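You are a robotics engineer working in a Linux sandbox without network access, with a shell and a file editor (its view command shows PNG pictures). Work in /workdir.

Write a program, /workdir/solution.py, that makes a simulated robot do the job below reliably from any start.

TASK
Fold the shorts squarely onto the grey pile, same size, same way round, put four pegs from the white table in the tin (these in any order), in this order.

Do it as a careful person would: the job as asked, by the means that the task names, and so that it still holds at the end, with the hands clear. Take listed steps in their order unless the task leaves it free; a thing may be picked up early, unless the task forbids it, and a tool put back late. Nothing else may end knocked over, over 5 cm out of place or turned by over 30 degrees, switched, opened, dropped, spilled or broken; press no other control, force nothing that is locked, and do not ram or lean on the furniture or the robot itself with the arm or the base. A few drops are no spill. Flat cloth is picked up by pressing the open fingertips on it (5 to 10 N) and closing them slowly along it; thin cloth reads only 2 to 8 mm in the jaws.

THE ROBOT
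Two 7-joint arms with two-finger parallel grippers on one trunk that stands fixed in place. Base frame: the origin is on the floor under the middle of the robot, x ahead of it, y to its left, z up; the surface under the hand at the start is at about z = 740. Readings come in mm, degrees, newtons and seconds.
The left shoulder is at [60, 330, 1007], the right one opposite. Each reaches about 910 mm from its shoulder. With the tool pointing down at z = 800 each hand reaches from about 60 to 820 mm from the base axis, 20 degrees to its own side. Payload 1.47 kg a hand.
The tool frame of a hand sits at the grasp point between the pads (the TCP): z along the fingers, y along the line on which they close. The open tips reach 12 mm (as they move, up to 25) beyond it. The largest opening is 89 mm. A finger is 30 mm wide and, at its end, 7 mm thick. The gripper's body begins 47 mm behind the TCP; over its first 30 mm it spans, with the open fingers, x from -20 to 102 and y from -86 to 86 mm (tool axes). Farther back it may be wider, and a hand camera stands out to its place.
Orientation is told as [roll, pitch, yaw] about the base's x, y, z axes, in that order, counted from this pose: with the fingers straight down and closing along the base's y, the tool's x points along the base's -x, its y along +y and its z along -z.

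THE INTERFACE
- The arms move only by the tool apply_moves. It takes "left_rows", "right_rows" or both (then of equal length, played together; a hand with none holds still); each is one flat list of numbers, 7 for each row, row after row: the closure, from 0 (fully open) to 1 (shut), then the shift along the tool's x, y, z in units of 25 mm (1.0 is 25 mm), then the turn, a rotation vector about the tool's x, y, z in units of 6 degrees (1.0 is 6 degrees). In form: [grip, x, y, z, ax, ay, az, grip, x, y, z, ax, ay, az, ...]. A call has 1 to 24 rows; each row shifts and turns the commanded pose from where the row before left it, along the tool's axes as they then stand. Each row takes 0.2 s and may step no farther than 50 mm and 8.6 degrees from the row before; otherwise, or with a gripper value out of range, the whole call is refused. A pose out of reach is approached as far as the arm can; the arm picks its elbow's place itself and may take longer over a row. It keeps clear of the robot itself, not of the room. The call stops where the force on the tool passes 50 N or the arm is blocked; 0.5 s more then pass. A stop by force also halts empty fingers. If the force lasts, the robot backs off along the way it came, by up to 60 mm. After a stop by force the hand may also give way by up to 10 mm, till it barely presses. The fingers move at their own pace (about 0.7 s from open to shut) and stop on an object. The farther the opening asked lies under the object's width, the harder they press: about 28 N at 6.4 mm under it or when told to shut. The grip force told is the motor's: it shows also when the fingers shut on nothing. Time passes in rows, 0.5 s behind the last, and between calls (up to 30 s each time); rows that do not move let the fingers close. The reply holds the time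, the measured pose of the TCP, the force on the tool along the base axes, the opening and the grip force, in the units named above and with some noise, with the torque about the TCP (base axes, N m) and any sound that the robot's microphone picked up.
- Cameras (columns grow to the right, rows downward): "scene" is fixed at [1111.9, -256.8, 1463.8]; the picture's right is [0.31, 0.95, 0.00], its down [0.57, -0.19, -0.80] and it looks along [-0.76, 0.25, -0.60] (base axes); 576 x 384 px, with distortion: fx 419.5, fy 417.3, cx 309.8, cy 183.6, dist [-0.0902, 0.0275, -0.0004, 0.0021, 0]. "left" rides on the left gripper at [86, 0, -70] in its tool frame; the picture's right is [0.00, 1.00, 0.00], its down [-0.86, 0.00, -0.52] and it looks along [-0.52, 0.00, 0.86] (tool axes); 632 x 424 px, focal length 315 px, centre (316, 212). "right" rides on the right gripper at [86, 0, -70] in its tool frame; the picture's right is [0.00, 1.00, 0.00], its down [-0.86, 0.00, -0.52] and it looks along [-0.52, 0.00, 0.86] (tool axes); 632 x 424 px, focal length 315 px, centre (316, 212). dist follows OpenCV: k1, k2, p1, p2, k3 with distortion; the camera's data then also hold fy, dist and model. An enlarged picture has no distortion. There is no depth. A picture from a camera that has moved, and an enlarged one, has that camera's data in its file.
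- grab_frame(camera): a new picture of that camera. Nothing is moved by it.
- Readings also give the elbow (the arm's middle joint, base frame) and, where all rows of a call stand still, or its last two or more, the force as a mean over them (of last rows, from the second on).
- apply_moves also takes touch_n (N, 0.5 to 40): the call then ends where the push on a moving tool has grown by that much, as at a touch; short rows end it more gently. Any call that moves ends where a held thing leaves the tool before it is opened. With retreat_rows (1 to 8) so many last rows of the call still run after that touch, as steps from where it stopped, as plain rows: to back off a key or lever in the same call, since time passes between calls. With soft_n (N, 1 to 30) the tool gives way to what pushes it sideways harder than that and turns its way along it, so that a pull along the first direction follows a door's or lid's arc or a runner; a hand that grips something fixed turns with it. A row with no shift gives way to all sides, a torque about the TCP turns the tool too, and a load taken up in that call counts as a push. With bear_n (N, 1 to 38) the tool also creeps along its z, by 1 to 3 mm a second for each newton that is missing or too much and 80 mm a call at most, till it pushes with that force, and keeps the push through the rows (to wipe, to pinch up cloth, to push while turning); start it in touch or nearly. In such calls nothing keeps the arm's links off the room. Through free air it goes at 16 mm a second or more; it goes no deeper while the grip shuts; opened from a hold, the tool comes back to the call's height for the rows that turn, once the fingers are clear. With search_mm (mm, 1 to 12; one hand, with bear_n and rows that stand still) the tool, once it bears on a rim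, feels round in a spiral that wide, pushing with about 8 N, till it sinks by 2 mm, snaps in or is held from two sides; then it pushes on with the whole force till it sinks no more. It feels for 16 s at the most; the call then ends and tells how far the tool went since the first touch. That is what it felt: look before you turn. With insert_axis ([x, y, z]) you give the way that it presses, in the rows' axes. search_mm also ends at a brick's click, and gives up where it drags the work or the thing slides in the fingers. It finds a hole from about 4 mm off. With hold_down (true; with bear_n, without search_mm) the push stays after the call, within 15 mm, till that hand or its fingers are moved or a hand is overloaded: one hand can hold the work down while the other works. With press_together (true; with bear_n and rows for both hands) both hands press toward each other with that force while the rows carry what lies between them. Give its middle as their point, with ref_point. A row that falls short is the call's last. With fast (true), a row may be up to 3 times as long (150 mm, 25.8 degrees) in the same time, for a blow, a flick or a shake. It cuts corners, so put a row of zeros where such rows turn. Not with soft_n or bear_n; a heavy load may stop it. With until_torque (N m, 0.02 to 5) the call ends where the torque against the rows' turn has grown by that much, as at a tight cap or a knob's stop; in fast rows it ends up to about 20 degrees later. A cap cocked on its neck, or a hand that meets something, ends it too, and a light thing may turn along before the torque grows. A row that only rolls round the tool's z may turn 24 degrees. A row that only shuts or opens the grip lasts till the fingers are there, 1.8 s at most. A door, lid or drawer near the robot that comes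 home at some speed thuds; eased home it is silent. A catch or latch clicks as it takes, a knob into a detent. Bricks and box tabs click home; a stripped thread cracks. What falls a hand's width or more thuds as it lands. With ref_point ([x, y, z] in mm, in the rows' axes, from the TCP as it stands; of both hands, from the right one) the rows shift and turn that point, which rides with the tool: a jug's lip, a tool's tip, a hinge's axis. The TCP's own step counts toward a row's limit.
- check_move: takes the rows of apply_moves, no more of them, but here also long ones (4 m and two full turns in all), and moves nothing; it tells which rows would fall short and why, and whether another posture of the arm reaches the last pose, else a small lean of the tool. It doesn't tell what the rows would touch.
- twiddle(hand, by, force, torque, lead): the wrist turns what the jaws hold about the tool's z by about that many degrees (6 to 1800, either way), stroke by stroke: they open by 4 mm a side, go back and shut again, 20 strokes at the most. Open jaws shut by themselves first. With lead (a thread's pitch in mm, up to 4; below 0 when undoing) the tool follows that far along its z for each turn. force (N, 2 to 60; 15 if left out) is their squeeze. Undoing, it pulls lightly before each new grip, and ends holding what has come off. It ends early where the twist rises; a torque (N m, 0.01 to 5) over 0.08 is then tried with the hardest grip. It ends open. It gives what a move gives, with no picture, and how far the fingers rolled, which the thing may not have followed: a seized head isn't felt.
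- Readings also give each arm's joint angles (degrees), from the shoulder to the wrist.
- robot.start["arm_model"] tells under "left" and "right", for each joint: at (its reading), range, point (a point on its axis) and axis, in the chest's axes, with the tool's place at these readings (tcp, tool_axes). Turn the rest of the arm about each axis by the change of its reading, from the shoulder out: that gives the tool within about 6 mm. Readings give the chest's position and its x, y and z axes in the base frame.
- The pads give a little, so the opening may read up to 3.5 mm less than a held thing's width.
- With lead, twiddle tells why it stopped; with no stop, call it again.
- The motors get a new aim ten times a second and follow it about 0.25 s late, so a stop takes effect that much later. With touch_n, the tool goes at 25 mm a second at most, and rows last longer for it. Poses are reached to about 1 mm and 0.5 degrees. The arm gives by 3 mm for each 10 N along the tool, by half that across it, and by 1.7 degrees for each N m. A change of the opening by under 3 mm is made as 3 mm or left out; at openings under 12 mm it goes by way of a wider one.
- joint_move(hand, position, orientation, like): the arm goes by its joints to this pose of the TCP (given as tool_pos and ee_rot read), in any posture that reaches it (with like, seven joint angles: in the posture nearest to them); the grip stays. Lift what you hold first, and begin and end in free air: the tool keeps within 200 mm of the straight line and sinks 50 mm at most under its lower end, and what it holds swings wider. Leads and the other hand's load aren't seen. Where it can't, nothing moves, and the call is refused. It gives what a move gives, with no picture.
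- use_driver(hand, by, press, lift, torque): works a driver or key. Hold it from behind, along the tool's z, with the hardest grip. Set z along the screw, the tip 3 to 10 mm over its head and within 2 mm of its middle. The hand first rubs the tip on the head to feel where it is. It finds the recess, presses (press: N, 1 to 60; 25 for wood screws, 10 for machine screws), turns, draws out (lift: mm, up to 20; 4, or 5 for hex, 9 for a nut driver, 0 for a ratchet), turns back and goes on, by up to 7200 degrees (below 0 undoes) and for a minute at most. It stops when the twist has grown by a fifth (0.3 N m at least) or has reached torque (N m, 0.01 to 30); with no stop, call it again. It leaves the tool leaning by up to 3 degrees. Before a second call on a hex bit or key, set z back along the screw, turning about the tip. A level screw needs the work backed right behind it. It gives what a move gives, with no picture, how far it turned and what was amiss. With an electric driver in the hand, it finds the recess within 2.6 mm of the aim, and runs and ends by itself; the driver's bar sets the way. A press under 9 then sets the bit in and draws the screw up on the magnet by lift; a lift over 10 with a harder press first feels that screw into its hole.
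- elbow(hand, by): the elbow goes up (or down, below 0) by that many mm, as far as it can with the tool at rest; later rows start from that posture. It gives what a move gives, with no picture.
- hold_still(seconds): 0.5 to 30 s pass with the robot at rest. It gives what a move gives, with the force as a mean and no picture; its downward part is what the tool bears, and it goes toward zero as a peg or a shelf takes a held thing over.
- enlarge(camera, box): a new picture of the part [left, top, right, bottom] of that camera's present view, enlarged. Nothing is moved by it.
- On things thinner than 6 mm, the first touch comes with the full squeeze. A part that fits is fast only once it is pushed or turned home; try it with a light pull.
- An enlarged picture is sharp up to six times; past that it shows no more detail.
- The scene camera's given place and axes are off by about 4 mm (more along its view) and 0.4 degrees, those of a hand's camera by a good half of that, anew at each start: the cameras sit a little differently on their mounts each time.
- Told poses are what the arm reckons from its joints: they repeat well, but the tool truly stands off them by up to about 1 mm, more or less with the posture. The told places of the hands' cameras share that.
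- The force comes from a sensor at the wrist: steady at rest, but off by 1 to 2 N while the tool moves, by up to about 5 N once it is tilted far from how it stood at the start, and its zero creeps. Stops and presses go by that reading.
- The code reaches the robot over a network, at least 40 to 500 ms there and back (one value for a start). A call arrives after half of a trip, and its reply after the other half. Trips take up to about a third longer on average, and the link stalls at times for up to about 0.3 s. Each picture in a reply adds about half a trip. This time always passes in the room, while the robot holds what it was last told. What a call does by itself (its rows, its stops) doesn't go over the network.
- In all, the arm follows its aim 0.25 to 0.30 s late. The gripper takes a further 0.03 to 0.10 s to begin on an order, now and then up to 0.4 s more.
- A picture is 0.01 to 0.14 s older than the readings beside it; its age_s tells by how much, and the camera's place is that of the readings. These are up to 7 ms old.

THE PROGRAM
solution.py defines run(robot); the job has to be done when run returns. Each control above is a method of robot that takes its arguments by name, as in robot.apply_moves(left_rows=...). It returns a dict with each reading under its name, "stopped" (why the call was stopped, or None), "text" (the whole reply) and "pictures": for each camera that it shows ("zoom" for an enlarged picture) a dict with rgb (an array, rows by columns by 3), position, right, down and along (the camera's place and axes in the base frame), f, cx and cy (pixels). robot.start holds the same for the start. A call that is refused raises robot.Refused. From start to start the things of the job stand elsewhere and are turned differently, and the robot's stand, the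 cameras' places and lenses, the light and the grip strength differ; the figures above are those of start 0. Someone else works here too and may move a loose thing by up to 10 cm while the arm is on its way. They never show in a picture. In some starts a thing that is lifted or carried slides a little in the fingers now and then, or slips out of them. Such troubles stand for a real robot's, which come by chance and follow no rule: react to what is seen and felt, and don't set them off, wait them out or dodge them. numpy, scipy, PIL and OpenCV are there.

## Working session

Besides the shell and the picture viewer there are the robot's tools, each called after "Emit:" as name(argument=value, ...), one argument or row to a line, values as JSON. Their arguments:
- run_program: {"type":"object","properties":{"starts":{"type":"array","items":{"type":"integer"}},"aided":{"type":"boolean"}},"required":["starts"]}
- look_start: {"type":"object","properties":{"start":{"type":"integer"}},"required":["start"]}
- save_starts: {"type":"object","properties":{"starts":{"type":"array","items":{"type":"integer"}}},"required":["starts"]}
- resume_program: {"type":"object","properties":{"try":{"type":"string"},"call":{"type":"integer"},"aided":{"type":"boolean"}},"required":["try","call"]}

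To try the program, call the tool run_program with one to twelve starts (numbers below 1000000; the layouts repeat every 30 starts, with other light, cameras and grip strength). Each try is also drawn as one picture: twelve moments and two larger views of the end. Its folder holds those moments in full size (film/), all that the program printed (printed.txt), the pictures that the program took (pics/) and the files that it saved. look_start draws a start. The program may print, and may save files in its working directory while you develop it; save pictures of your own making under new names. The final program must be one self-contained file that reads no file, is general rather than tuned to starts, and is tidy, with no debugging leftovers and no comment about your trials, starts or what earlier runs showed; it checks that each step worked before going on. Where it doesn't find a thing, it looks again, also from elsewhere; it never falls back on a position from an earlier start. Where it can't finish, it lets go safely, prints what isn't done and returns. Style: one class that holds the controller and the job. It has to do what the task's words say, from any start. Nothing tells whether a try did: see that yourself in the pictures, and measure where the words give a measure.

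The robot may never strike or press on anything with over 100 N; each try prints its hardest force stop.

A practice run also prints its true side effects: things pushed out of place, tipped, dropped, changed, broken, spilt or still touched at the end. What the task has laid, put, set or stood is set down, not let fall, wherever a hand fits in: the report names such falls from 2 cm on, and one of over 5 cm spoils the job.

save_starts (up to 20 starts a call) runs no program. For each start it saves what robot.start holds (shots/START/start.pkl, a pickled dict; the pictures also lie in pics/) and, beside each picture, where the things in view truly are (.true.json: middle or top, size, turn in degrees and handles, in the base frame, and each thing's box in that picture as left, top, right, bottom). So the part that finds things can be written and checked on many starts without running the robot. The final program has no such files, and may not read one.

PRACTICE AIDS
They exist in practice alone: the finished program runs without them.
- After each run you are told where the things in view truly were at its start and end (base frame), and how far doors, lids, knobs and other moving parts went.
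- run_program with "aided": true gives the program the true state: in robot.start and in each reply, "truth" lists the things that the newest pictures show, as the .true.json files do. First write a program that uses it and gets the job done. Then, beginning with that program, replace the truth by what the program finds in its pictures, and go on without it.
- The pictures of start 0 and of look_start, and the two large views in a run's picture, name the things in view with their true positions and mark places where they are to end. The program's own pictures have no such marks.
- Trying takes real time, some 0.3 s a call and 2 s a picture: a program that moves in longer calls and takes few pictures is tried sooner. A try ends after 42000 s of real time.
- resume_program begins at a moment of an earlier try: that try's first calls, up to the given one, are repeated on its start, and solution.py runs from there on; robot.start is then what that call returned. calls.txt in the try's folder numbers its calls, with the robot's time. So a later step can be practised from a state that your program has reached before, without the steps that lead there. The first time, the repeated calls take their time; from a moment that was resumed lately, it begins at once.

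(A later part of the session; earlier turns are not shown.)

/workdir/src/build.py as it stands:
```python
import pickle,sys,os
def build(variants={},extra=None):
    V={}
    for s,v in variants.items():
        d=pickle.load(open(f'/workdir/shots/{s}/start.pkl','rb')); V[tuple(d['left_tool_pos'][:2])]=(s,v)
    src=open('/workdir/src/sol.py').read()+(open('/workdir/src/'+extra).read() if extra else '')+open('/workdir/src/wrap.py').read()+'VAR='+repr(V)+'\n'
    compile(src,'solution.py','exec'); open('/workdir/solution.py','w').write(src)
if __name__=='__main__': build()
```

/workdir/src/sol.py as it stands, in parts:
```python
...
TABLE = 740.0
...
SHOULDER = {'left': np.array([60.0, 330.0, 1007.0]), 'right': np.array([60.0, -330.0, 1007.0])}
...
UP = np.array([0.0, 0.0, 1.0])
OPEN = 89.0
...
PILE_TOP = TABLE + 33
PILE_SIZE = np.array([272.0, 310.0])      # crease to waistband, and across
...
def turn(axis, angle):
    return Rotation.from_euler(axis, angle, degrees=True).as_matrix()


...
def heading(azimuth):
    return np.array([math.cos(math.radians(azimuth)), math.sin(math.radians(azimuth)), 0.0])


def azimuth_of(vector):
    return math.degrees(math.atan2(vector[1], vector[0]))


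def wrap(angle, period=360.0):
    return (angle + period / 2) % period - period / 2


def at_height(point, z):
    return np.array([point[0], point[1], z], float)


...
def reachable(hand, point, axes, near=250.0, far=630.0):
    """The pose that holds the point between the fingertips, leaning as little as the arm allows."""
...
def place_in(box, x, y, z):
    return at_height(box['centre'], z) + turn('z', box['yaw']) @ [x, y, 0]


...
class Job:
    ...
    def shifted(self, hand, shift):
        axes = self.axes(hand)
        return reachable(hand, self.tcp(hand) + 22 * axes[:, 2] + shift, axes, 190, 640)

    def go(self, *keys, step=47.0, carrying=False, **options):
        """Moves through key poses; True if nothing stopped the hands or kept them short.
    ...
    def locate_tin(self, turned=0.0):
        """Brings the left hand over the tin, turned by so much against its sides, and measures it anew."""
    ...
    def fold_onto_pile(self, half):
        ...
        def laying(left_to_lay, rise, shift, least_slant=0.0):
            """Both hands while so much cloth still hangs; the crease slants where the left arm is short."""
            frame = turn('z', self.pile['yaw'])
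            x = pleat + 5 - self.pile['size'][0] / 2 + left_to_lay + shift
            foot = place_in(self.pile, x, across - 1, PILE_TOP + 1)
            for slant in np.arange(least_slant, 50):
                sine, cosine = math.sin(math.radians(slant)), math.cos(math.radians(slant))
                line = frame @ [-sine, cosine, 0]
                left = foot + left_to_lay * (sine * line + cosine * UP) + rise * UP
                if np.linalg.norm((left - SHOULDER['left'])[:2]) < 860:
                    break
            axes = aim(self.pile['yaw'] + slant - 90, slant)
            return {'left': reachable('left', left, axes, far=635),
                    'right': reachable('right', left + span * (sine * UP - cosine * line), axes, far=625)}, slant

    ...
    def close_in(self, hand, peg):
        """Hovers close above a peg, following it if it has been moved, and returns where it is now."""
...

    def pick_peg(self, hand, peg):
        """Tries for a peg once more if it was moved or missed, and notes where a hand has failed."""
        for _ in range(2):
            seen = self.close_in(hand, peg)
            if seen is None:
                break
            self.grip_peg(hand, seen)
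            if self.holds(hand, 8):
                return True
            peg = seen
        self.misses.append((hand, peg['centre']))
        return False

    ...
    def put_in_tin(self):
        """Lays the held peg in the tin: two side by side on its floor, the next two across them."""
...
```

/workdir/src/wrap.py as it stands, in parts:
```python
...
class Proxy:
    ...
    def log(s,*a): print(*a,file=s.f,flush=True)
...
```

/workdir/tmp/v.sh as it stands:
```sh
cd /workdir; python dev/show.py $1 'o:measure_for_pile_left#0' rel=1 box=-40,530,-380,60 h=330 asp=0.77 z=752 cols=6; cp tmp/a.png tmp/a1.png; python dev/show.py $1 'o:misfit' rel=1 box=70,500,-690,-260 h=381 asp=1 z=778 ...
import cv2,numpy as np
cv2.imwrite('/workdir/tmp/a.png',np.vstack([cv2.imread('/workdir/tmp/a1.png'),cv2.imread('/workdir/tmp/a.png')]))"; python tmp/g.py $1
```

```bash
cd /workdir; grep -n "" runs/020_start33/log.txt | sed -n '225,292p' | grep -v "T shorts\|T folded" | cut -c1-260 | sed 's/q=\[[^]]*\]//g'; python - <<'EOF'
import pickle,cv2,numpy as np
ims=[pickle.load(open(f'/workdir/runs/020_start33/{n}.pkl','rb'))[0]['rgb'] for n in ('locate_tin_left_104','locate_tin_left_109','close_in_left_162','close_in_left_168','locate_tin_left_174','gather_pegs_left_182')]
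cv2.imwrite('/workdir/tmp/a.png',np.vstack([np.hstack(ims[:3]),np.hstack(ims[3:])])[...,::-1])
EOF
```

```text
225:[87] gather_pegs>pick_peg>grip_peg t=171.0  | l [399,467,873] f=[0,0,0] gap=16.8 
226:   = pick_peg True
227:[88] gather_pegs>put_in_tin>locate_tin>carry t=174.2  | l [644,523,922] f=[0,0,0] gap=16.8 
228:[89] gather_pegs>put_in_tin>locate_tin pic left
230:      T peg [388.0, 48.0, 748.0] -180.0 0
231:      T peg [679.0, 544.0, 752.0] -180.0 0
232:      T peg [653.0, 524.0, 931.0] 180.0 22
233:      T peg [318.0, -242.0, 748.0] 10.0 0
234:      T tin [678.0, 527.0, 762.0] 179.0 0
237:   = find_tin {'centre': [679.0, 525.0], 'size': [118.0, 116.0], 'yaw': -90.0, 'whole': True}
238:[90] gather_pegs>put_in_tin>set_down t=176.2  | l [678,506,794] f=[-1,0,0] gap=16.8 
239:[91] gather_pegs>put_in_tin>set_down t=178.9  | l [680,506,752] f=[0,0,0] gap=16.8 
240:[92] gather_pegs>put_in_tin>set_down t=180.9 stopped in row 6 (left hand): the force on the tool changed by as much as was asked; the c | l [680,506,747] f=[0,0,1] gap=16.8 
241:[93] gather_pegs>put_in_tin>set_down t=182.0  | l [680,506,747] f=[0,0,0] gap=28.4 
242:[94] gather_pegs>put_in_tin>set_down t=184.2  | l [678,505,865] f=[0,0,0] gap=28.4 
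243:   = set_down True
244:[95] gather_pegs>pick_peg>close_in>hover JM t=187.7  | l [316,-243,867] f=[0,0,0] gap=28.4 
245:[96] gather_pegs>pick_peg>close_in>hover t=188.6  | l [316,-242,867] f=[0,1,0] gap=59.6 
246:[97] gather_pegs>pick_peg>close_in pic left
248:      T peg [388.0, 48.0, 748.0] -180.0 0
249:      T peg [679.0, 544.0, 752.0] -180.0 0
250:      T peg [680.0, 507.0, 752.0] -180.0 0
251:      T peg [318.0, -242.0, 748.0] 10.0 0
254:   = find_tin None
255:   = loose_pegs [{'centre': [317.0, -244.3], 'size': [70.8, 19.0], 'yaw': 10.3, 'whole': True}]
256:[98] gather_pegs>pick_peg>grip_peg t=190.5  | l [318,-245,766] f=[0,0,0] gap=35.6 
257:[99] gather_pegs>pick_peg>grip_peg t=192.3  | l [316,-245,743] f=[0,0,0] gap=35.6 
258:[100] gather_pegs>pick_peg>grip_peg t=194.2  | l [316,-245,743] f=[0,0,0] gap=16.8 
259:[101] gather_pegs>pick_peg>grip_peg t=195.8  | l [317,-244,872] f=[0,0,0] gap=16.8 
260:   = pick_peg True
261:[102] gather_pegs>put_in_tin>locate_tin>carry t=201.3  | l [626,383,918] f=[0,0,0] gap=16.8 
262:[103] gather_pegs>put_in_tin>locate_tin>carry t=203.0  | l [679,489,924] f=[0,0,0] gap=16.8 
263:[104] gather_pegs>put_in_tin>locate_tin pic left
265:      T peg [388.0, 48.0, 748.0] -180.0 0
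266:      T peg [679.0, 544.0, 752.0] -180.0 0
267:      T peg [680.0, 507.0, 752.0] -180.0 0
268:      T peg [679.0, 505.0, 925.0] 90.0 45
269:      T tin [678.0, 527.0, 762.0] 179.0 0
272:   = find_tin {'centre': [680.0, 526.5], 'size': [118.0, 117.0], 'yaw': 0.0, 'whole': True}
273:[105] gather_pegs>put_in_tin>set_down t=205.1  | l [661,526,794] f=[0,0,0] gap=16.8 
274:[106] gather_pegs>put_in_tin>set_down t=206.7 stopped in row 4 (left hand): the force on the tool changed by as much as was asked; the c | l [661,526,785] f=[0,0,0] gap=16.8 
275:[107] gather_pegs>put_in_tin>set_down t=208.0  | l [662,526,883] f=[-1,0,0] gap=16.8 
276:   = set_down False
277:[108] gather_pegs>put_in_tin>locate_tin>carry t=209.5  | l [680,491,922] f=[0,0,0] gap=16.8 
278:[109] gather_pegs>put_in_tin>locate_tin pic left
280:      T peg [388.0, 48.0, 748.0] -180.0 0
281:      T peg [679.0, 544.0, 752.0] -180.0 0
282:      T peg [680.0, 506.0, 752.0] -180.0 0
283:      T peg [680.0, 507.0, 924.0] 90.0 44
284:      T tin [678.0, 527.0, 762.0] 179.0 0
287:   = find_tin {'centre': [680.5, 526.5], 'size': [117.0, 117.0], 'yaw': -90.0, 'whole': True}
288:[110] gather_pegs>put_in_tin>set_down t=211.4  | l [669,528,797] f=[0,0,1] gap=16.8 
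289:[111] gather_pegs>put_in_tin>set_down t=213.0 stopped in row 4 (left hand): the force on the tool changed by as much as was asked; the c | l [669,526,785] f=[0,0,0] gap=16.8 
290:[112] gather_pegs>put_in_tin>set_down t=214.3  | l [668,526,882] f=[0,0,0] gap=16.8 
291:   = set_down False
292:[113] gather_pegs>lay_aside>carry t=218.2  | l [492,47,847] f=[0,0,0] gap=16.8 
```

View /workdir/tmp/a.png

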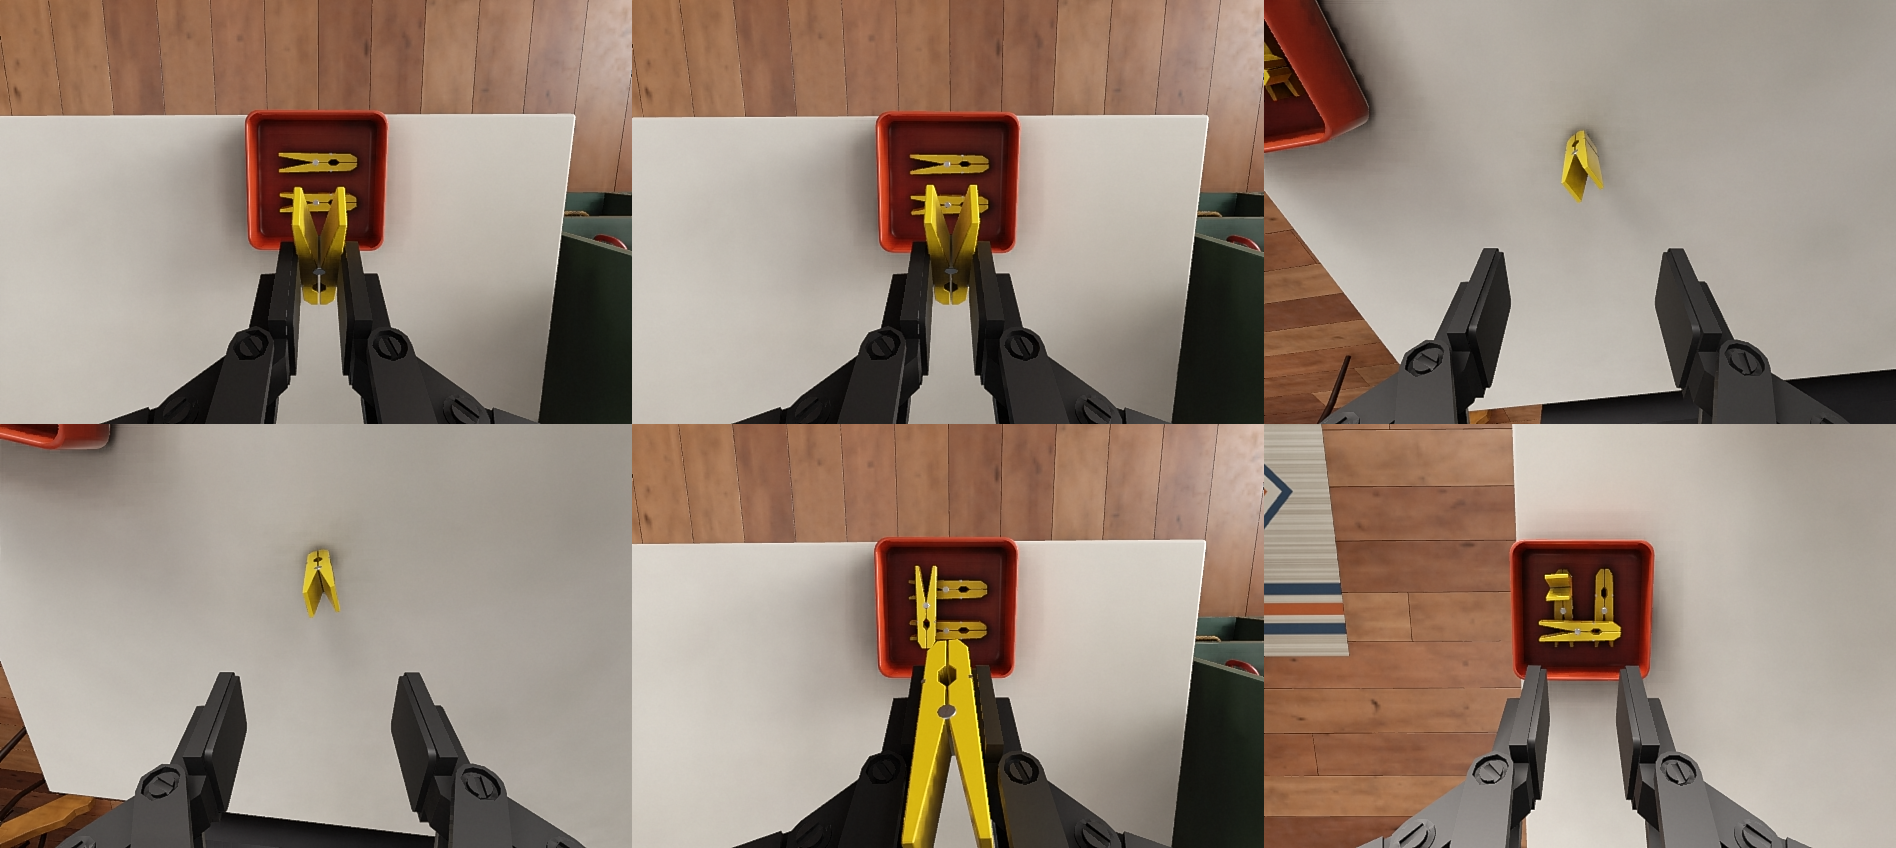

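```bash
cd /workdir; python - <<'EOF'
s=open('src/sol.py').read()
def rep(a,b,n=1):
    global s
    assert s.count(a)==n,(a,s.count(a))
    s=s.replace(a,b)
rep("x = pleat + 5 - self.pile","x = pleat + 1 - self.pile")
rep("across - 1,","across - 6,")
rep('''    def pick_peg(self, hand, peg):
        """Tries for a peg once more if it was moved or missed, and notes where a hand has failed."""
        for _ in range(2):
            seen = self.close_in(hand, peg)
            if seen is None:
''','''    def lay_flat(self, hand, peg):
        """A peg that looks much too short stands on its end: a light push at its top lays it down."""
        inward = azimuth_of(place_in(self.shorts, 240, 0, 0)[:2] - peg['centre'])
        push = heading(inward + wrap(peg['yaw'] - inward, 180))
        tcp, axes = reachable(hand, at_height(peg['centre'], TABLE + 56) - 55 * push, self.axes(hand), near=185)
        self.go({hand: (tcp + 70 * UP, axes, 12.0)})
        if self.go({hand: (tcp,)}, step=5, touch_n=5):
            self.go({hand: (tcp + 85 * push,)}, step=5, touch_n=5)
        self.go({hand: self.shifted(hand, 75 * UP)})

    def pick_peg(self, hand, peg):
        """Tries for a peg once more if it was moved or missed, and notes where a hand has failed."""
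        for _ in range(2):
            seen = self.close_in(hand, peg)
            if seen and seen['size'][0] < 55:
                self.lay_flat(hand, seen)
                seen = self.close_in(hand, seen)
            if seen is None:
''')
open('src/sol.py','w').write(s)
EOF
python src/build.py; cat shots/25/pics/*scene*.true.json | python -c "
import json,sys
d=json.load(sys.stdin)
for t in (d if isinstance(d,list) else d.get('things',d)): print({k:v for k,v in t.items() if k in('name','centre','yaw','size')})"; ls shots/25/pics; grep -h "= loose_pegs" runs/020*/log.txt | wc -l; python - <<'EOF'
import re,glob
for f in sorted(glob.glob('/workdir/runs/0[12]*/log.txt')):
    if f<'/workdir/runs/018': continue
    L=open(f).read().split('\n'); last=None
    for l in L:
        if '= loose_pegs' in l: last=l
        if 'grip_peg' in l and last:
            P=eval(last.split('= loose_pegs')[1]); m=re.search(r'\| [lr] \[(-?\d+),(-?\d+)',l); x,y=map(int,m.groups())
            p=min(P,key=lambda p:(p['centre'][0]-x)**2+(p['centre'][1]-y)**2)
            if not p['whole']: print(f,p)
            last=None
EOF
```

```text
{'name': 'blue shorts', 'centre': [613.0, -130.0, 742.0]}
{'name': 'peg', 'centre': [487.0, 227.0, 748.0], 'size': [72.0, 18.0, 16.0], 'yaw': 67.0}
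{'name': 'peg tin', 'size': [114.0, 114.0], 'yaw': -90.0}
{'name': 'peg', 'centre': [391.0, -579.0, 748.0], 'size': [72.0, 18.0, 16.0], 'yaw': -165.0}
{'name': 'peg', 'centre': [399.0, 251.0, 748.0], 'size': [72.0, 18.0, 16.0], 'yaw': -19.0}
{'name': 'peg', 'centre': [414.0, -508.0, 748.0], 'size': [72.0, 18.0, 16.0], 'yaw': 10.0}
{'name': 'tin', 'centre': [610.0, 227.0, 763.0], 'size': [120.0, 120.0, 45.0], 'yaw': -90.0}
000_left.json
000_left.png
000_left.true.json
000_right.json
000_right.png
000_right.true.json
000_scene.json
000_scene.png
000_scene.true.json
123
/workdir/runs/020_start33/log.txt {'centre': [561.5, 325.4], 'size': [44.3, 23.8], 'yaw': 15.9, 'whole': False}
```

Emit:
look_start(
  start=25,
)

```text
time: 0.0
left_tool_pos: [484.1, 79.4, 1021.0]
left_ee_rot: [0.0, 0.0, 0.1]
left_ft_force: [0.0, 0.0, 0.0]
left_wrist_torque: [0.0, 0.0, 0.0]
left_finger_gap: 88.8
left_grip_force: 0.0
left_joint angles: [20.0, 2.9, 10.9, 104.7, -0.6, 72.5, -149.0]
left_elbow: [118.9, 298.1, 1296.9]
right_tool_pos: [404.2, -225.4, 1074.5]
right_ee_rot: [0.0, -0.1, 0.0]
right_ft_force: [0.0, 0.0, 0.0]
right_wrist_torque: [0.0, 0.0, 0.0]
right_finger_gap: 88.8
right_grip_force: 0.1
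right_joint angles: [77.2, -36.1, -43.7, 120.6, -24.1, 87.4, -139.3]
right_elbow: [63.9, -476.9, 1266.1]
chest position: [0.1, 0.1, 1006.9]
chest axes: [[1.0, 0.0004, 0.0], [-0.0004, 1.0, 0.0], [0.0, 0.0, 1.0]]
pictures: runs/021_start25/pics/000_scene.png, runs/021_start25/pics/000_right.png, runs/021_start25/pics/000_left.png
```

View /workdir/runs/021_start25/pics/000_scene.png

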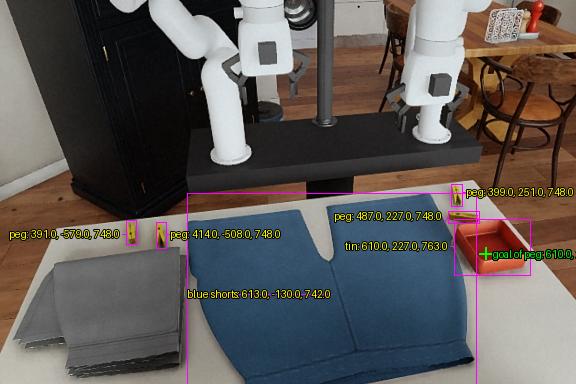

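```bash
cd /workdir; ls runs | grep start25; cat > src/x_lay.py <<'EOF'

class Dev(Job):
    def run(self):
        self.opening={'left':28.0,'right':OPEN}
        self.shorts={'centre':np.array([275.,120]),'yaw':0.0}
        self.pile={'centre':np.array([529.,-334]),'yaw':-6.0,'size':PILE_SIZE}
        self.in_tin=3
        if self.pick_peg('left',{'centre':np.array([565.5,331]),'yaw':-9.8}): self.put_in_tin()
        self.locate_tin()
EOF
python -c "
import sys; sys.path.insert(0,'src')
from build import build; build({}, 'x_lay.py')"; sed -n 155,162p runs/020_start33/calls.txt
```

```text
021_start25
155 288.7 s apply_moves
156 291.4 s apply_moves
157 293.3 s apply_moves
158 294.4 s apply_moves
159 295.8 s apply_moves
160 298.1 s joint_move
161 299.0 s apply_moves
162 299.2 s grab_frame
```

Emit:
resume_program(
  try="020_start33",
  call=159,
  aided=true,
)

```text
start 33: the program ran to its end; ended at 342 s after 31 calls; force stops 0; side effects: none; picture: runs/022_start33/film.png
truly, at the start (base frame, mm): blue shorts middle [513.0, 120.0, 742.0], its own corners (two of the hem, then the upper outer ends) [[275.0, 438.0, 745.0], [275.0, -197.0, 746.0], [755.0, -79.0, 746.0], [754.0, 315.0, 750.0]], the middle of its top edge [755.0, 120.0, 742.0], 100% lying open; peg middle [318.0, -242.0, 748.0], turned 10.0 degrees; peg tin top [678.0, 527.0, 744.0], turned 179.0 degrees; peg middle [273.0, -476.0, 748.0], turned 142.0 degrees; peg middle [398.0, 469.0, 748.0], turned -155.0 degrees; peg middle [281.0, 513.0, 748.0], turned -78.0 degrees; tin middle [678.0, 527.0, 762.0], turned 179.0 degrees; folded grey shorts middle [516.0, -345.0, 765.0], turned -89.0 degrees; folded grey shorts middle [522.0, -339.0, 749.0], turned -91.0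 degrees
truly, at the end (base frame, mm): blue shorts middle [528.0, -314.0, 781.0], its own corners (two of the hem, then the upper outer ends) [[547.0, -476.0, 773.0], [597.0, -481.0, 755.0], [671.0, -398.0, 771.0], [673.0, -374.0, 800.0]], the middle of its top edge [691.0, -199.0, 776.0], 32% lying open; peg middle [698.0, 524.0, 768.0], turned -90.0 degrees; peg tin top [678.0, 527.0, 744.0], turned 179.0 degrees; peg middle [680.0, 544.0, 752.0], turned -180.0 degrees; peg middle [680.0, 506.0, 752.0], turned -180.0 degrees; peg middle [660.0, 529.0, 768.0], turned 90.0 degrees; tin middle [678.0, 527.0, 762.0], turned 179.0 degrees; folded grey shorts middle [529.0, -334.0, 764.0], turned -96.0 degrees; folded grey shorts middle [535.0, -329.0, 748.0], turned -98.0 degrees
truly, parts that move: kitchen scale tare button slides from 0 (shut) to 2 (open) mm: -0 at the start, -0 to -0 on the way, -0 at the end; kettle lid turns from 0 (shut) to 82 (open) degrees: -0 at the start, -0 to -0 on the way, -0 at the end
```

```bash
cd /workdir; python src/build.py
```

```text
(no output)
```

Emit:
run_program(
  starts=[25],
  aided=true,
)

```text
start 25: the program ran to its end; ended at 139 s after 57 calls; force stops 0; side effects: none; picture: runs/023_start25/film.png
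truly, at the start (base frame, mm): blue shorts middle [613.0, -130.0, 742.0], its own corners (two of the hem, then the upper outer ends) [[375.0, 188.0, 745.0], [375.0, -447.0, 745.0], [855.0, -328.0, 746.0], [854.0, 65.0, 750.0]], the middle of its top edge [855.0, -130.0, 742.0], 100% lying open; peg middle [487.0, 227.0, 748.0], turned 67.0 degrees; peg tin top [610.0, 227.0, 744.0], turned -90.0 degrees; peg middle [391.0, -579.0, 748.0], turned -165.0 degrees; peg middle [399.0, 251.0, 748.0], turned -19.0 degrees; peg middle [414.0, -508.0, 748.0], turned 10.0 degrees; tin middle [610.0, 227.0, 763.0], turned -90.0 degrees
truly, at the end (base frame, mm): blue shorts middle [636.0, -520.0, 787.0], its own corners (two of the hem, then the upper outer ends) [[610.0, -543.0, 776.0], [785.0, -610.0, 773.0], [784.0, -582.0, 754.0], [784.0, -464.0, 797.0]], the middle of its top edge [730.0, -453.0, 775.0], 26% lying open; peg middle [487.0, 227.0, 748.0], turned 67.0 degrees; peg tin top [609.0, 258.0, 744.0], turned -90.0 degrees; peg middle [391.0, -579.0, 748.0], turned -165.0 degrees; peg middle [399.0, 251.0, 748.0], turned -19.0 degrees; peg middle [414.0, -508.0, 748.0], turned 10.0 degrees; folded grey shorts middle [623.0, -601.0, 764.0], turned -88.0 degrees; folded grey shorts middle [629.0, -595.0, 748.0], turned -90.0 degrees; tin middle [609.0, 258.0, 762.0], turned -90.0 degrees
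Not done: fold the shorts onto the pile and put the pegs in the tin; the shorts did not come to lie on the pile.
```

```bash
cd /workdir; grep -v "T peg\|T tin" runs/023_start25/log.txt | sed -n '/take_edge\|side_grip/,$p' | cut -c1-330; bash tmp/v.sh 023
```

```text
   = side_grip [-20, 8, [759.9, 94.2, 743.0]]
[24] fold_in_half>fold_lengthwise>take_edge JM t=57.5  | l [761,94,828] f=[0,0,0] gap=23.9 q=[18,63,3,40,-2,69,0]
   = corner_grip [45, 36, [397.7, 182.5, 743.0]]
[25] fold_in_half>fold_lengthwise>take_edge JM t=60.7  | r [427,13,813] f=[0,1,0] gap=14.0 q=[32,9,9,150,-6,-15,1]
[26] fold_in_half>fold_lengthwise>take_edge t=62.8  | r [414,92,783] f=[-1,2,0] gap=33.2 q=[59,21,-5,139,16,-16,-7]
[27] _in_half>fold_lengthwise>take_edge>pinch t=64.2  | l [760,94,778] f=[0,0,0] gap=43.3 q=[18,65,3,46,-3,62,0] | r [396,183,779] f=[-1,1,0] gap=33.2 q=[78,31,-16,125,25,-10,-5]
[28] _in_half>fold_lengthwise>take_edge>pinch t=66.4  | l [760,94,747] f=[0,0,0] gap=43.3 q=[17,67,3,47,-2,58,0] | r [399,183,748] f=[-1,1,0] gap=33.2 q=[74,35,-12,123,24,-13,-4]
[29] _in_half>fold_lengthwise>take_edge>pinch t=68.2  | l [762,93,741] f=[-1,1,5] gap=43.3 q=[17,68,3,46,-2,58,-1] | r [402,186,744] f=[-2,0,5] gap=33.2 q=[74,37,-12,122,24,-13,-4]
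[30] _in_half>fold_lengthwise>take_edge>pinch t=71.4  | l [757,77,742] f=[0,2,7] gap=2.0 q=[19,69,2,44,-3,59,1] | r [412,180,743] f=[-2,2,6] gap=2.8 q=[71,36,-10,122,23,-14,-5]
[31] fold_in_half>fold_lengthwise t=78.2  | l [751,-252,802] f=[-1,0,-1] gap=2.0 q=[40,87,0,32,-1,0,29] | r [417,-329,845] f=[0,1,0] gap=2.8 q=[-28,-29,36,165,26,20,14]
[32] fold_in_half>fold_lengthwise t=79.3  | l [750,-254,798] f=[0,0,0] gap=2.0 q=[40,92,0,22,-1,5,29] | r [417,-341,835] f=[1,1,0] gap=2.8 q=[-33,-27,42,166,22,17,20] !! left hand o: row 1 (row 1: the arm is stretched; short by 6.0 mm and 0.0 degrees)
[33] fold_in_half>fold_lengthwise t=81.1  | l [749,-255,799] f=[0,1,0] gap=23.9 q=[40,94,-1,18,0,7,29] | r [409,-350,835] f=[1,1,0] gap=23.7 q=[-31,-29,39,168,23,17,17] !! left hand o: row 2 (row 2: the arm is stretched; short by 11.0 mm and 0.0 degrees)
[34] fold_in_half>measure_for_pile JM t=84.4  | r [654,-560,1073] f=[1,0,1] gap=23.7 q=[-6,31,-13,57,-14,86,74]
[35] fold_in_half>measure_for_pile JM t=87.0  | l [623,-241,1071] f=[0,0,0] gap=23.9 q=[35,44,15,51,7,49,-48]
[36] fold_in_half>measure_for_pile t=88.8  | l [624,-241,1071] f=[0,0,0] gap=88.8 q=[35,44,15,51,7,49,-48] | r [654,-560,1073] f=[1,1,1] gap=88.3 q=[-6,31,-13,57,-14,86,74]
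[37] fold_in_half>measure_for_pile pic left
      T shorts [[379, -317, 753], [378, -446, 744], [855, -320, 745], [839, -271, 767]] [851.0, -120.0, 742.0] 775.0
      T folded [623.0, -601.0, 764.0] -88.0 0
      T folded [629.0, -595.0, 748.0] -90.0 0
[38] fold_in_half>measure_for_pile pic right
      T shorts [[379, -317, 753], [378, -446, 744], [855, -320, 745], [839, -271, 767]] [851.0, -120.0, 742.0] 775.0
      T folded [623.0, -601.0, 764.0] -88.0 0
      T folded [629.0, -595.0, 748.0] -90.0 0
   = find_pile {'centre': [622.0, -601.6], 'yaw': 2.3, 'size': [272.0, 310.0]}
   = measure_for_pile {'centre': [611.4, -275.2], 'yaw': 0.4, 'size': [487.6, 342.2]}
[39] fold_onto_pile>take_crease>pinch t=93.3  | l [586,-130,781] f=[0,0,0] gap=78.0 q=[38,59,6,54,-6,67,-46] | r [587,-381,781] f=[0,0,1] gap=77.1 q=[-1,24,-4,114,2,42,83]
[40] fold_onto_pile>take_crease>pinch t=94.6  | l [586,-129,749] f=[0,0,0] gap=78.0 q=[38,61,6,56,-6,64,-46] | r [588,-380,750] f=[0,0,1] gap=77.6 q=[-1,28,-4,114,3,39,82]
[41] fold_onto_pile>take_crease>pinch t=96.4  | l [586,-130,736] f=[-1,0,2] gap=78.0 q=[38,62,6,56,-6,62,-46] | r [588,-380,736] f=[0,1,1] gap=77.6 q=[-1,29,-4,114,3,37,82]
[42] fold_onto_pile>take_crease>pinch t=101.4  | l [589,-130,744] f=[1,0,10] gap=11.2 q=[38,61,6,56,-6,62,-46] | r [591,-380,743] f=[-1,1,9] gap=9.7 q=[-2,29,-4,114,3,37,81]
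   = take_crease 145.9
[43] fold_onto_pile t=104.8  | l [588,-86,1040] f=[0,-1,-2] gap=11.2 q=[34,38,8,51,-6,83,-49] | r [589,-340,1042] f=[0,1,-1] gap=8.4 q=[3,10,-5,88,1,82,88]
[44] fold_onto_pile t=108.9  | l [572,-354,1002] f=[0,-1,0] gap=10.8 q=[51,53,4,49,-2,33,-3] | r [687,-534,1132] f=[1,2,-2] gap=8.0 q=[-4,21,-9,68,-19,69,48]
[45] fold_onto_pile>follow_pile pic right
      T shorts [[608, -531, 918], [750, -629, 980], [736, -598, 906], [754, -494, 875]] [639.0, -457.0, 805.0] 1173.0
      T folded [623.0, -601.0, 764.0] -88.0 0
      T folded [629.0, -595.0, 748.0] -90.0 0
   = find_pile {'centre': [627.0, -603.6], 'yaw': 1.7, 'size': [272.0, 310.0]}
[46] fold_onto_pile t=113.4  | l [597,-344,945] f=[0,0,0] gap=10.4 q=[60,56,-14,56,-7,22,24] | r [727,-447,1138] f=[1,1,-3] gap=4.1 q=[4,10,-8,92,-38,42,56]
[47] fold_onto_pile t=117.3  | l [523,-445,792] f=[0,0,0] gap=10.4 q=[63,94,-27,21,-4,6,41] | r [645,-554,983] f=[1,2,-1] gap=4.1 q=[-4,6,-19,121,-64,11,75] !! left hand o: row 14 (row 14: the arm is stretched; short by 12.0 mm and 0.0 degrees)
[48] fold_onto_pile>release_crease t=119.8  | l [478,-446,872] f=[0,0,0] gap=32.1 q=[78,69,-31,60,-1,-4,39] | r [600,-556,1064] f=[1,1,0] gap=31.6 q=[-2,-9,-20,126,-49,20,56]
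[49] fold_onto_pile>release_crease t=123.7  | l [517,-440,794] f=[0,0,0] gap=9.9 q=[56,84,4,38,-24,-1,-9] | r [635,-555,801] f=[0,1,2] gap=9.2 q=[-11,38,-13,88,10,55,60]
[50] fold_onto_pile>release_crease t=125.4  | l [517,-440,778] f=[0,0,1] gap=9.9 q=[56,88,8,31,-24,2,-13] | r [636,-555,790] f=[0,1,7] gap=8.8 q=[-11,39,-13,89,10,53,60]
[51] fold_onto_pile>release_crease t=127.2  | l [517,-440,833] f=[0,0,0] gap=9.9 q=[54,77,11,40,-24,10,-14] | r [634,-555,835] f=[0,0,0] gap=8.8 q=[-11,35,-14,87,9,59,61]
[52] fold_onto_pile>release_crease t=129.5  | l [502,-440,789] f=[0,0,0] gap=9.9 q=[56,80,8,41,-24,6,-11] | r [620,-555,796] f=[0,0,2] gap=8.8 q=[-11,36,-14,93,10,53,59]
[53] fold_onto_pile>release_crease t=131.5 stopped in row 4 (right hand): the force on the tool changed by as much as was asked; the  | l [502,-441,774] f=[-1,0,0] gap=9.9 q=[56,84,5,39,-24,0,-10] | r [621,-556,789] f=[-1,1,5] gap=8.8 q=[-11,36,-14,93,10,52,60]
[54] fold_onto_pile>release_crease t=134.2  | l [501,-440,833] f=[0,0,0] gap=9.9 q=[55,74,13,41,-23,15,-16] | r [619,-555,838] f=[1,0,0] gap=8.8 q=[-10,32,-15,92,9,58,60]
[55] check_fold>misfit t=137.3  | l [530,-24,957] f=[0,0,0] gap=88.8 q=[29,23,10,84,-4,73,-5] | r [623,-567,1083] f=[1,1,1] gap=88.8 q=[0,24,-22,67,-11,83,71]
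[56] check_fold>misfit pic right
      T shorts [[610, -543, 776], [785, -610, 773], [784, -582, 754], [784, -464, 797]] [730.0, -453.0, 775.0] 849.0
      T folded [623.0, -601.0, 764.0] -88.0 0
      T folded [629.0, -595.0, 748.0] -90.0 0
   = misfit [-5.4, -98.8, 33.5, 43.4]
[57] let_go t=139.2  | l [530,-25,957] f=[0,0,0] gap=88.8 q=[29,23,10,84,-4,73,-5] | r [623,-568,1083] f=[1,1,1] gap=88.8 q=[0,24,-22,67,-11,83,71]
25 no fold
```

View /workdir/runs/023_start25/film.png

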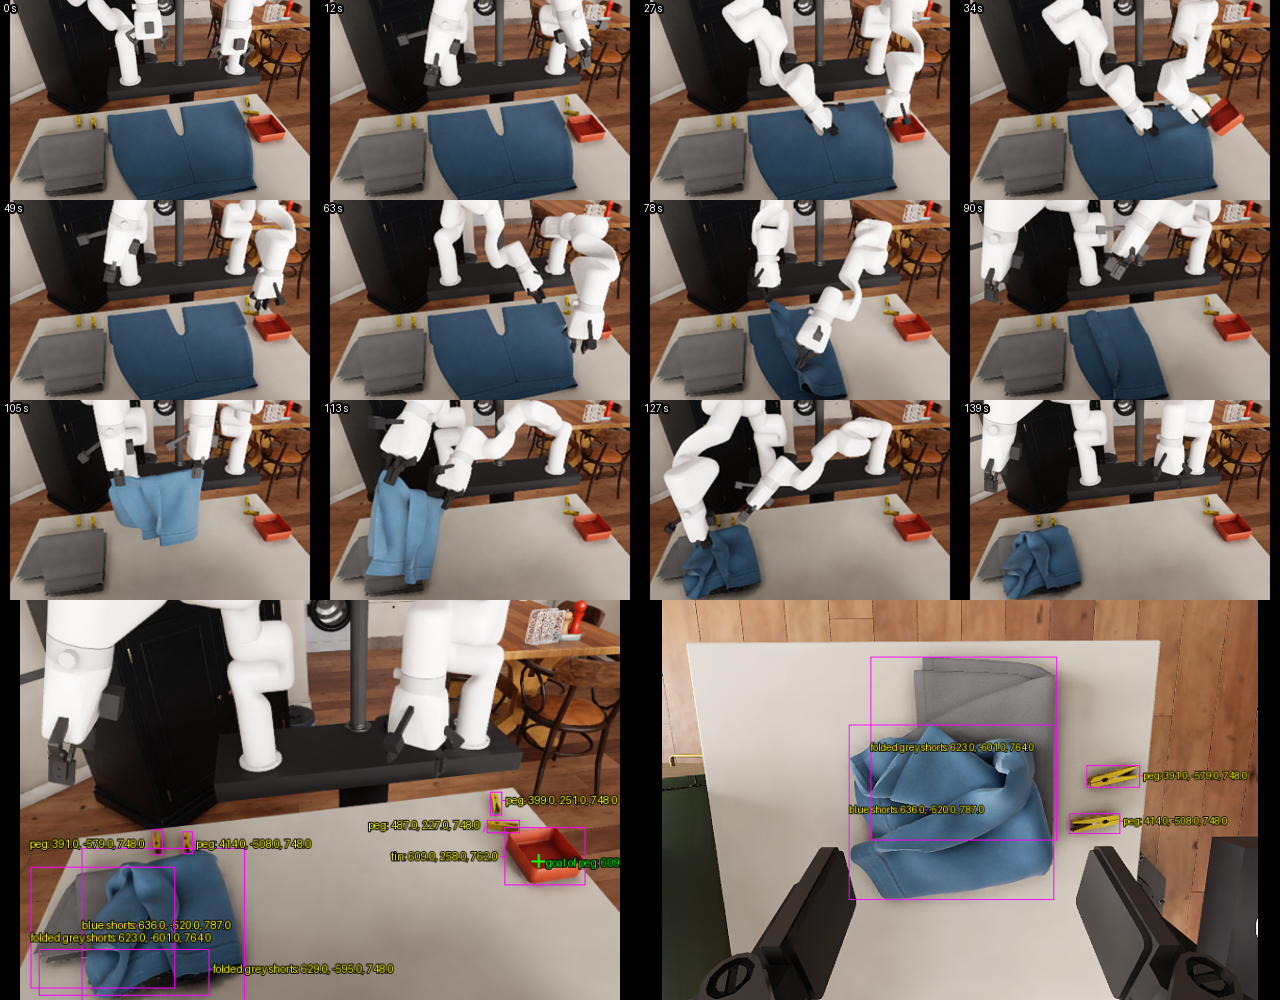

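```bash
cd /workdir; cp src/sol.py src/sol_v6.py; grep -n "def fold_lengthwise" src/sol.py; sed -n '/def fold_lengthwise/,/def take_crease/p' src/sol.py; sed -n '/def fold_onto_pile/,/def release_crease/p' src/sol.py; ls shots
```

```text
543:    def fold_lengthwise(self):
    def fold_lengthwise(self):
        """Lays the left half on the right half; if the cloth is lost early it is laid back, and False returned."""
        grips, yaw = self.take_edge(), self.shorts['yaw']
        if grips is None:
            return False
        held = {hand: to_frame(self.tip(hand), self.shorts['centre'], yaw) for hand in HANDS}
        short, last_height = {'left': 21, 'right': 6}, {'left': 21, 'right': 28}
        extra_height, lag = {'left': 5, 'right': 22}, {'left': 0, 'right': 25}

        def flap(hand, phase, mirrored):
            """Up to the fold line at phase 1, then straight down to the other side at phase 2."""
            (x, width), (angle, lean) = held[hand], grips[hand]
            if phase <= 1:
                arc = phase * math.pi / 2
                y, z = width * math.cos(arc), width * (math.sin(arc) + 1 - math.cos(arc)) / 2
            else:
                y, z = (1 - phase) * (width - short[hand]), (2 - phase) * width + (phase - 1) * last_height[hand]
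            z += np.interp(phase, [0.6, 0.9, 1.0, 1.25], [0, 1, 1, 0]) * extra_height[hand]
            y += np.interp(phase, [0.5, 1.0, 1.2, 1.7], [0, 1, 1, 0]) * lag[hand]
            if hand == 'left':
                outward_lean, last_lean, last_angle = lean * (1 - phase / 2), 0, -10
            else:
                outward_lean = np.interp(phase, [0, 0.6, 1.1, 1.8], [lean, 45, 40, 0])
                last_lean, last_angle = np.interp(phase, [1.4, 1.95], [0, mirrored * lean]), -angle
                x += np.interp(phase, [0.5, 1.7], [0, 10])
            spin = np.interp(phase, [0.8, 1.9], [0, last_angle - angle])
            axes = turn('z', yaw + angle) @ turn('y', -outward_lean) @ aim(spin, last_lean)
            return reachable(hand, place_in(self.shorts, x, y, TABLE + 2 + z), axes, near=200, far=635)

        phases = [*np.linspace(0, 2, 27), 2]
        path, upright = ([{hand: flap(hand, phase, mirrored) for hand in HANDS} for phase in phases]
                         for mirrored in (1, 0))
        if not self.go(*path[1:], carrying=True):
            reached = np.argmin([np.linalg.norm(key['left'][0] - self.tcp('left')) for key in path])
            if reached < 19:
                self.go(*path[reached::-1])
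                return False
            self.go(*upright[reached:])
        away = {'left': heading(yaw - 90), 'right': heading(yaw - 135)}
        self.go({hand: (None, None, 24.0) for hand in HANDS},
                *[{hand: self.shifted(hand, far * away[hand] + rise * UP) for hand in HANDS}
                  for far, rise in ((12, 0), (32, 6), (32, 60))], step=20)
        return True

    def fold_in_half(self):
        """Folds the shorts leg on leg, checks the result and returns the box round it."""
        for _ in range(3):
            self.survey()
            self.free_shorts()
            if not self.fold_lengthwise():
                self.let_go()
                continue
            half = self.measure_for_pile()
            if np.all(np.abs(half['size'] - HALF_SIZE) < 60):
                return half
        raise RuntimeError('the shorts could not be folded leg on leg')

    # ---------------------------------------------------------------- second fold: across, onto the pile

    def measure_for_pile(self):
        """Finds the half-folded shorts and the pile to their right; returns the shorts' box."""
        spots = {'left': place_in(self.shorts, 240, -150, 0), 'right': place_in(self.shorts, 270, -470, 0)}
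        for height in (340, 380, 420):
            for hand in ('right', 'left'):
                self.travel(hand, *self.look_pose(hand, spots[hand], -90, height)[:2], elbow_out=20)
            self.go({hand: (None, None, OPEN) for hand in HANDS})
            views = [self.look(hand) for hand in HANDS]
            outline = self.cloth_outline(views, TABLE + 10)
            self.pile = self.find_pile(views[1], spots['right'], self.shorts['yaw'], 130) or self.pile
            if outline is not None and self.pile:
                return box_around(outline, (self.shorts['yaw'] + square_yaw(outline, self.shorts['yaw'])) / 2)
            rough = self.find_pile(self.look('scene'), spots['right'], self.shorts['yaw'], 300)
            spots['right'] = rough['centre'] if rough else spots['right'] + [40, -30, 0]
        raise RuntimeError('the grey pile was not found')

    def take_crease(self, half, drop, opening):
    def fold_onto_pile(self, half):
        """Lifts the shorts by their crease, so that both ends hang down, and lays them on the pile waistband up."""
        opening = 78.0
        drop, pleat = self.pile['size'][0] - 4, opening / 2 - 5
        hang = drop - pleat
        across = self.take_crease(half, drop, opening)
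        tips = {hand: self.tip(hand) for hand in HANDS}
        span = np.linalg.norm(tips['left'] - tips['right']) + 4
        clear = 40 * heading(half['yaw'] + 90)
        lifts = [{hand: reachable(hand, tips[hand] + clear + rise * UP, aim(half['yaw'] - 90)) for hand in HANDS}
                 for rise in (25, hang + 75)]
        if not self.go(*lifts, step=30, carrying=True):
            raise RuntimeError('the shorts slipped from the fingers')

        def laying(left_to_lay, rise, shift, least_slant=0.0):
            """Both hands while so much cloth still hangs; the crease slants where the left arm is short."""
            frame = turn('z', self.pile['yaw'])
            x = pleat + 1 - self.pile['size'][0] / 2 + left_to_lay + shift
            foot = place_in(self.pile, x, across - 6, PILE_TOP + 1)
            for slant in np.arange(least_slant, 50):
                sine, cosine = math.sin(math.radians(slant)), math.cos(math.radians(slant))
                line = frame @ [-sine, cosine, 0]
                left = foot + left_to_lay * (sine * line + cosine * UP) + rise * UP
                if np.linalg.norm((left - SHOULDER['left'])[:2]) < 860:
                    break
            axes = aim(self.pile['yaw'] + slant - 90, slant)
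            return {'left': reachable('left', left, axes, far=635),
                    'right': reachable('right', left + span * (sine * UP - cosine * line), axes, far=625)}, slant

        self.go({**laying(hang, 35, -110)[0], 'rows': 12}, carrying=True)
        self.follow_pile()
        lead = -10
        over, slant = laying(hang, 30, lead)
        keys = [laying(rest, np.interp(rest, [0, 40, hang], [22, 5, 0]), lead * rest / hang,
                       slant * (rest / hang) ** 1.5)[0] for rest in np.linspace(hang, 0, 15)]
        if not (self.go({**over, 'rows': 6}, {'rows': 4}, carrying=True) and self.go(*keys, carrying=True)):
            raise RuntimeError('laying the shorts on the pile was interrupted')
        self.release_crease()

    def release_crease(self):
0
1
10
11
12
122
123
13
14
15
152
153
16
17
18
182
19
2
20
21
22
23
24
25
26
27
28
29
3
30
31
32
33
34
35
36
37
38
39
4
5
58
6
62
63
7
8
9
92
93
```

Emit:
save_starts(
  starts=[55,85,115,145,175],
)

```text
shots/55: start.pkl, pics/000_scene.true.json, pics/000_right.true.json, pics/000_left.true.json
shots/85: start.pkl, pics/000_scene.true.json, pics/000_right.true.json, pics/000_left.true.json
shots/115: start.pkl, pics/000_scene.true.json, pics/000_right.true.json, pics/000_left.true.json
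shots/145: start.pkl, pics/000_scene.true.json, pics/000_right.true.json, pics/000_left.true.json
shots/175: start.pkl, pics/000_scene.true.json, pics/000_right.true.json, pics/000_left.true.json
```

```bash
cd /workdir; cat > tmp/sl.py <<'EOF'
import sys,glob,re,numpy as np,math
sys.path.insert(0,'/workdir/src')
from sol import *
P={}
for f in sorted(glob.glob('runs/*/log.txt')):
    m=re.findall(r'T folded \[([\d.-]+), ([\d.-]+), 764.0\] ([\d.-]+)',open(f).read())
    if m: P.setdefault(int(f.split('start')[1].split('/')[0])%30,tuple(map(float,m[0])))
for k,(x,y,a) in sorted(P.items()):
    pile={'centre':np.array([x,y]),'yaw':a+90}; hang=234; out=[]; s0=0
    for rest in (234,190,150,100,50,20,0):
        frame=turn('z',pile['yaw']); foot=place_in(pile,35-136+rest-10*rest/hang,128,PILE_TOP+1)
        for slant in np.arange(s0*(rest/hang)**1.5,50):
            sine,cosine=math.sin(math.radians(slant)),math.cos(math.radians(slant)); line=frame@[-sine,cosine,0]
            left=foot+rest*(sine*line+cosine*UP)+np.interp(rest,[0,40,hang],[22,5,0])*UP
            if np.linalg.norm((left-SHOULDER['left'])[:2])<860: break
        if rest==234: s0=slant
        out.append((round(slant),round(np.linalg.norm(left-SHOULDER['left']))))
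    print(k,(x,y),out)
EOF
python tmp/sl.py
```

```text
0 (631.0, -443.0) [(23, 857), (18, 861), (12, 864), (6, 856), (2, 843), (1, 833), (0, 826)]
1 (576.0, -398.0) [(3, 858), (2, 834), (2, 815), (1, 793), (0, 777), (0, 767), (0, 760)]
2 (516.0, -395.0) [(0, 829), (0, 801), (0, 780), (0, 758), (0, 742), (0, 732), (0, 726)]
3 (523.0, -367.0) [(0, 801), (0, 776), (0, 756), (0, 736), (0, 721), (0, 714), (0, 709)]
4 (568.0, -356.0) [(0, 836), (0, 807), (0, 784), (0, 759), (0, 740), (0, 730), (0, 722)]
5 (472.0, -397.0) [(0, 800), (0, 774), (0, 754), (0, 734), (0, 720), (0, 713), (0, 708)]
8 (529.0, -406.0) [(0, 849), (0, 821), (0, 799), (0, 776), (0, 758), (0, 748), (0, 741)]
9 (479.0, -458.0) [(0, 851), (0, 827), (0, 808), (0, 789), (0, 775), (0, 768), (0, 763)]
11 (678.0, -402.0) [(27, 856), (22, 860), (16, 862), (8, 858), (3, 843), (1, 831), (0, 822)]
12 (570.0, -352.0) [(0, 832), (0, 803), (0, 780), (0, 756), (0, 738), (0, 728), (0, 721)]
13 (529.0, -502.0) [(18, 857), (13, 858), (9, 855), (5, 847), (2, 836), (0, 828), (0, 821)]
14 (477.0, -402.0) [(0, 804), (0, 779), (0, 759), (0, 740), (0, 727), (0, 719), (0, 715)]
16 (645.0, -452.0) [(29, 857), (25, 860), (21, 862), (10, 869), (3, 860), (1, 849), (0, 841)]
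17 (574.0, -502.0) [(23, 860), (20, 860), (16, 862), (6, 867), (2, 858), (1, 850), (0, 843)]
18 (593.0, -451.0) [(19, 858), (14, 858), (10, 853), (5, 842), (2, 828), (0, 818), (0, 811)]
19 (594.0, -449.0) [(15, 859), (11, 855), (8, 848), (4, 837), (1, 826), (0, 817), (0, 811)]
20 (492.0, -350.0) [(0, 773), (0, 747), (0, 727), (0, 706), (0, 692), (0, 684), (0, 679)]
21 (588.0, -355.0) [(0, 847), (0, 819), (0, 795), (0, 771), (0, 751), (0, 740), (0, 733)]
22 (618.0, -296.0) [(0, 834), (0, 803), (0, 778), (0, 751), (0, 729), (0, 716), (0, 708)]
23 (537.0, -493.0) [(15, 857), (11, 855), (8, 850), (4, 841), (1, 832), (0, 824), (0, 819)]
24 (466.0, -295.0) [(0, 723), (0, 694), (0, 672), (0, 650), (0, 635), (0, 626), (0, 620)]
25 (623.0, -601.0) [(49, 881), (50, 890), (49, 902), (50, 918), (50, 935), (49, 945), (49, 951)]
27 (466.0, -296.0) [(0, 723), (0, 695), (0, 673), (0, 651), (0, 635), (0, 627), (0, 621)]
28 (559.0, -357.0) [(0, 830), (0, 801), (0, 778), (0, 754), (0, 736), (0, 725), (0, 718)]
29 (634.0, -388.0) [(15, 857), (11, 848), (8, 837), (4, 821), (1, 805), (0, 793), (0, 785)]
```

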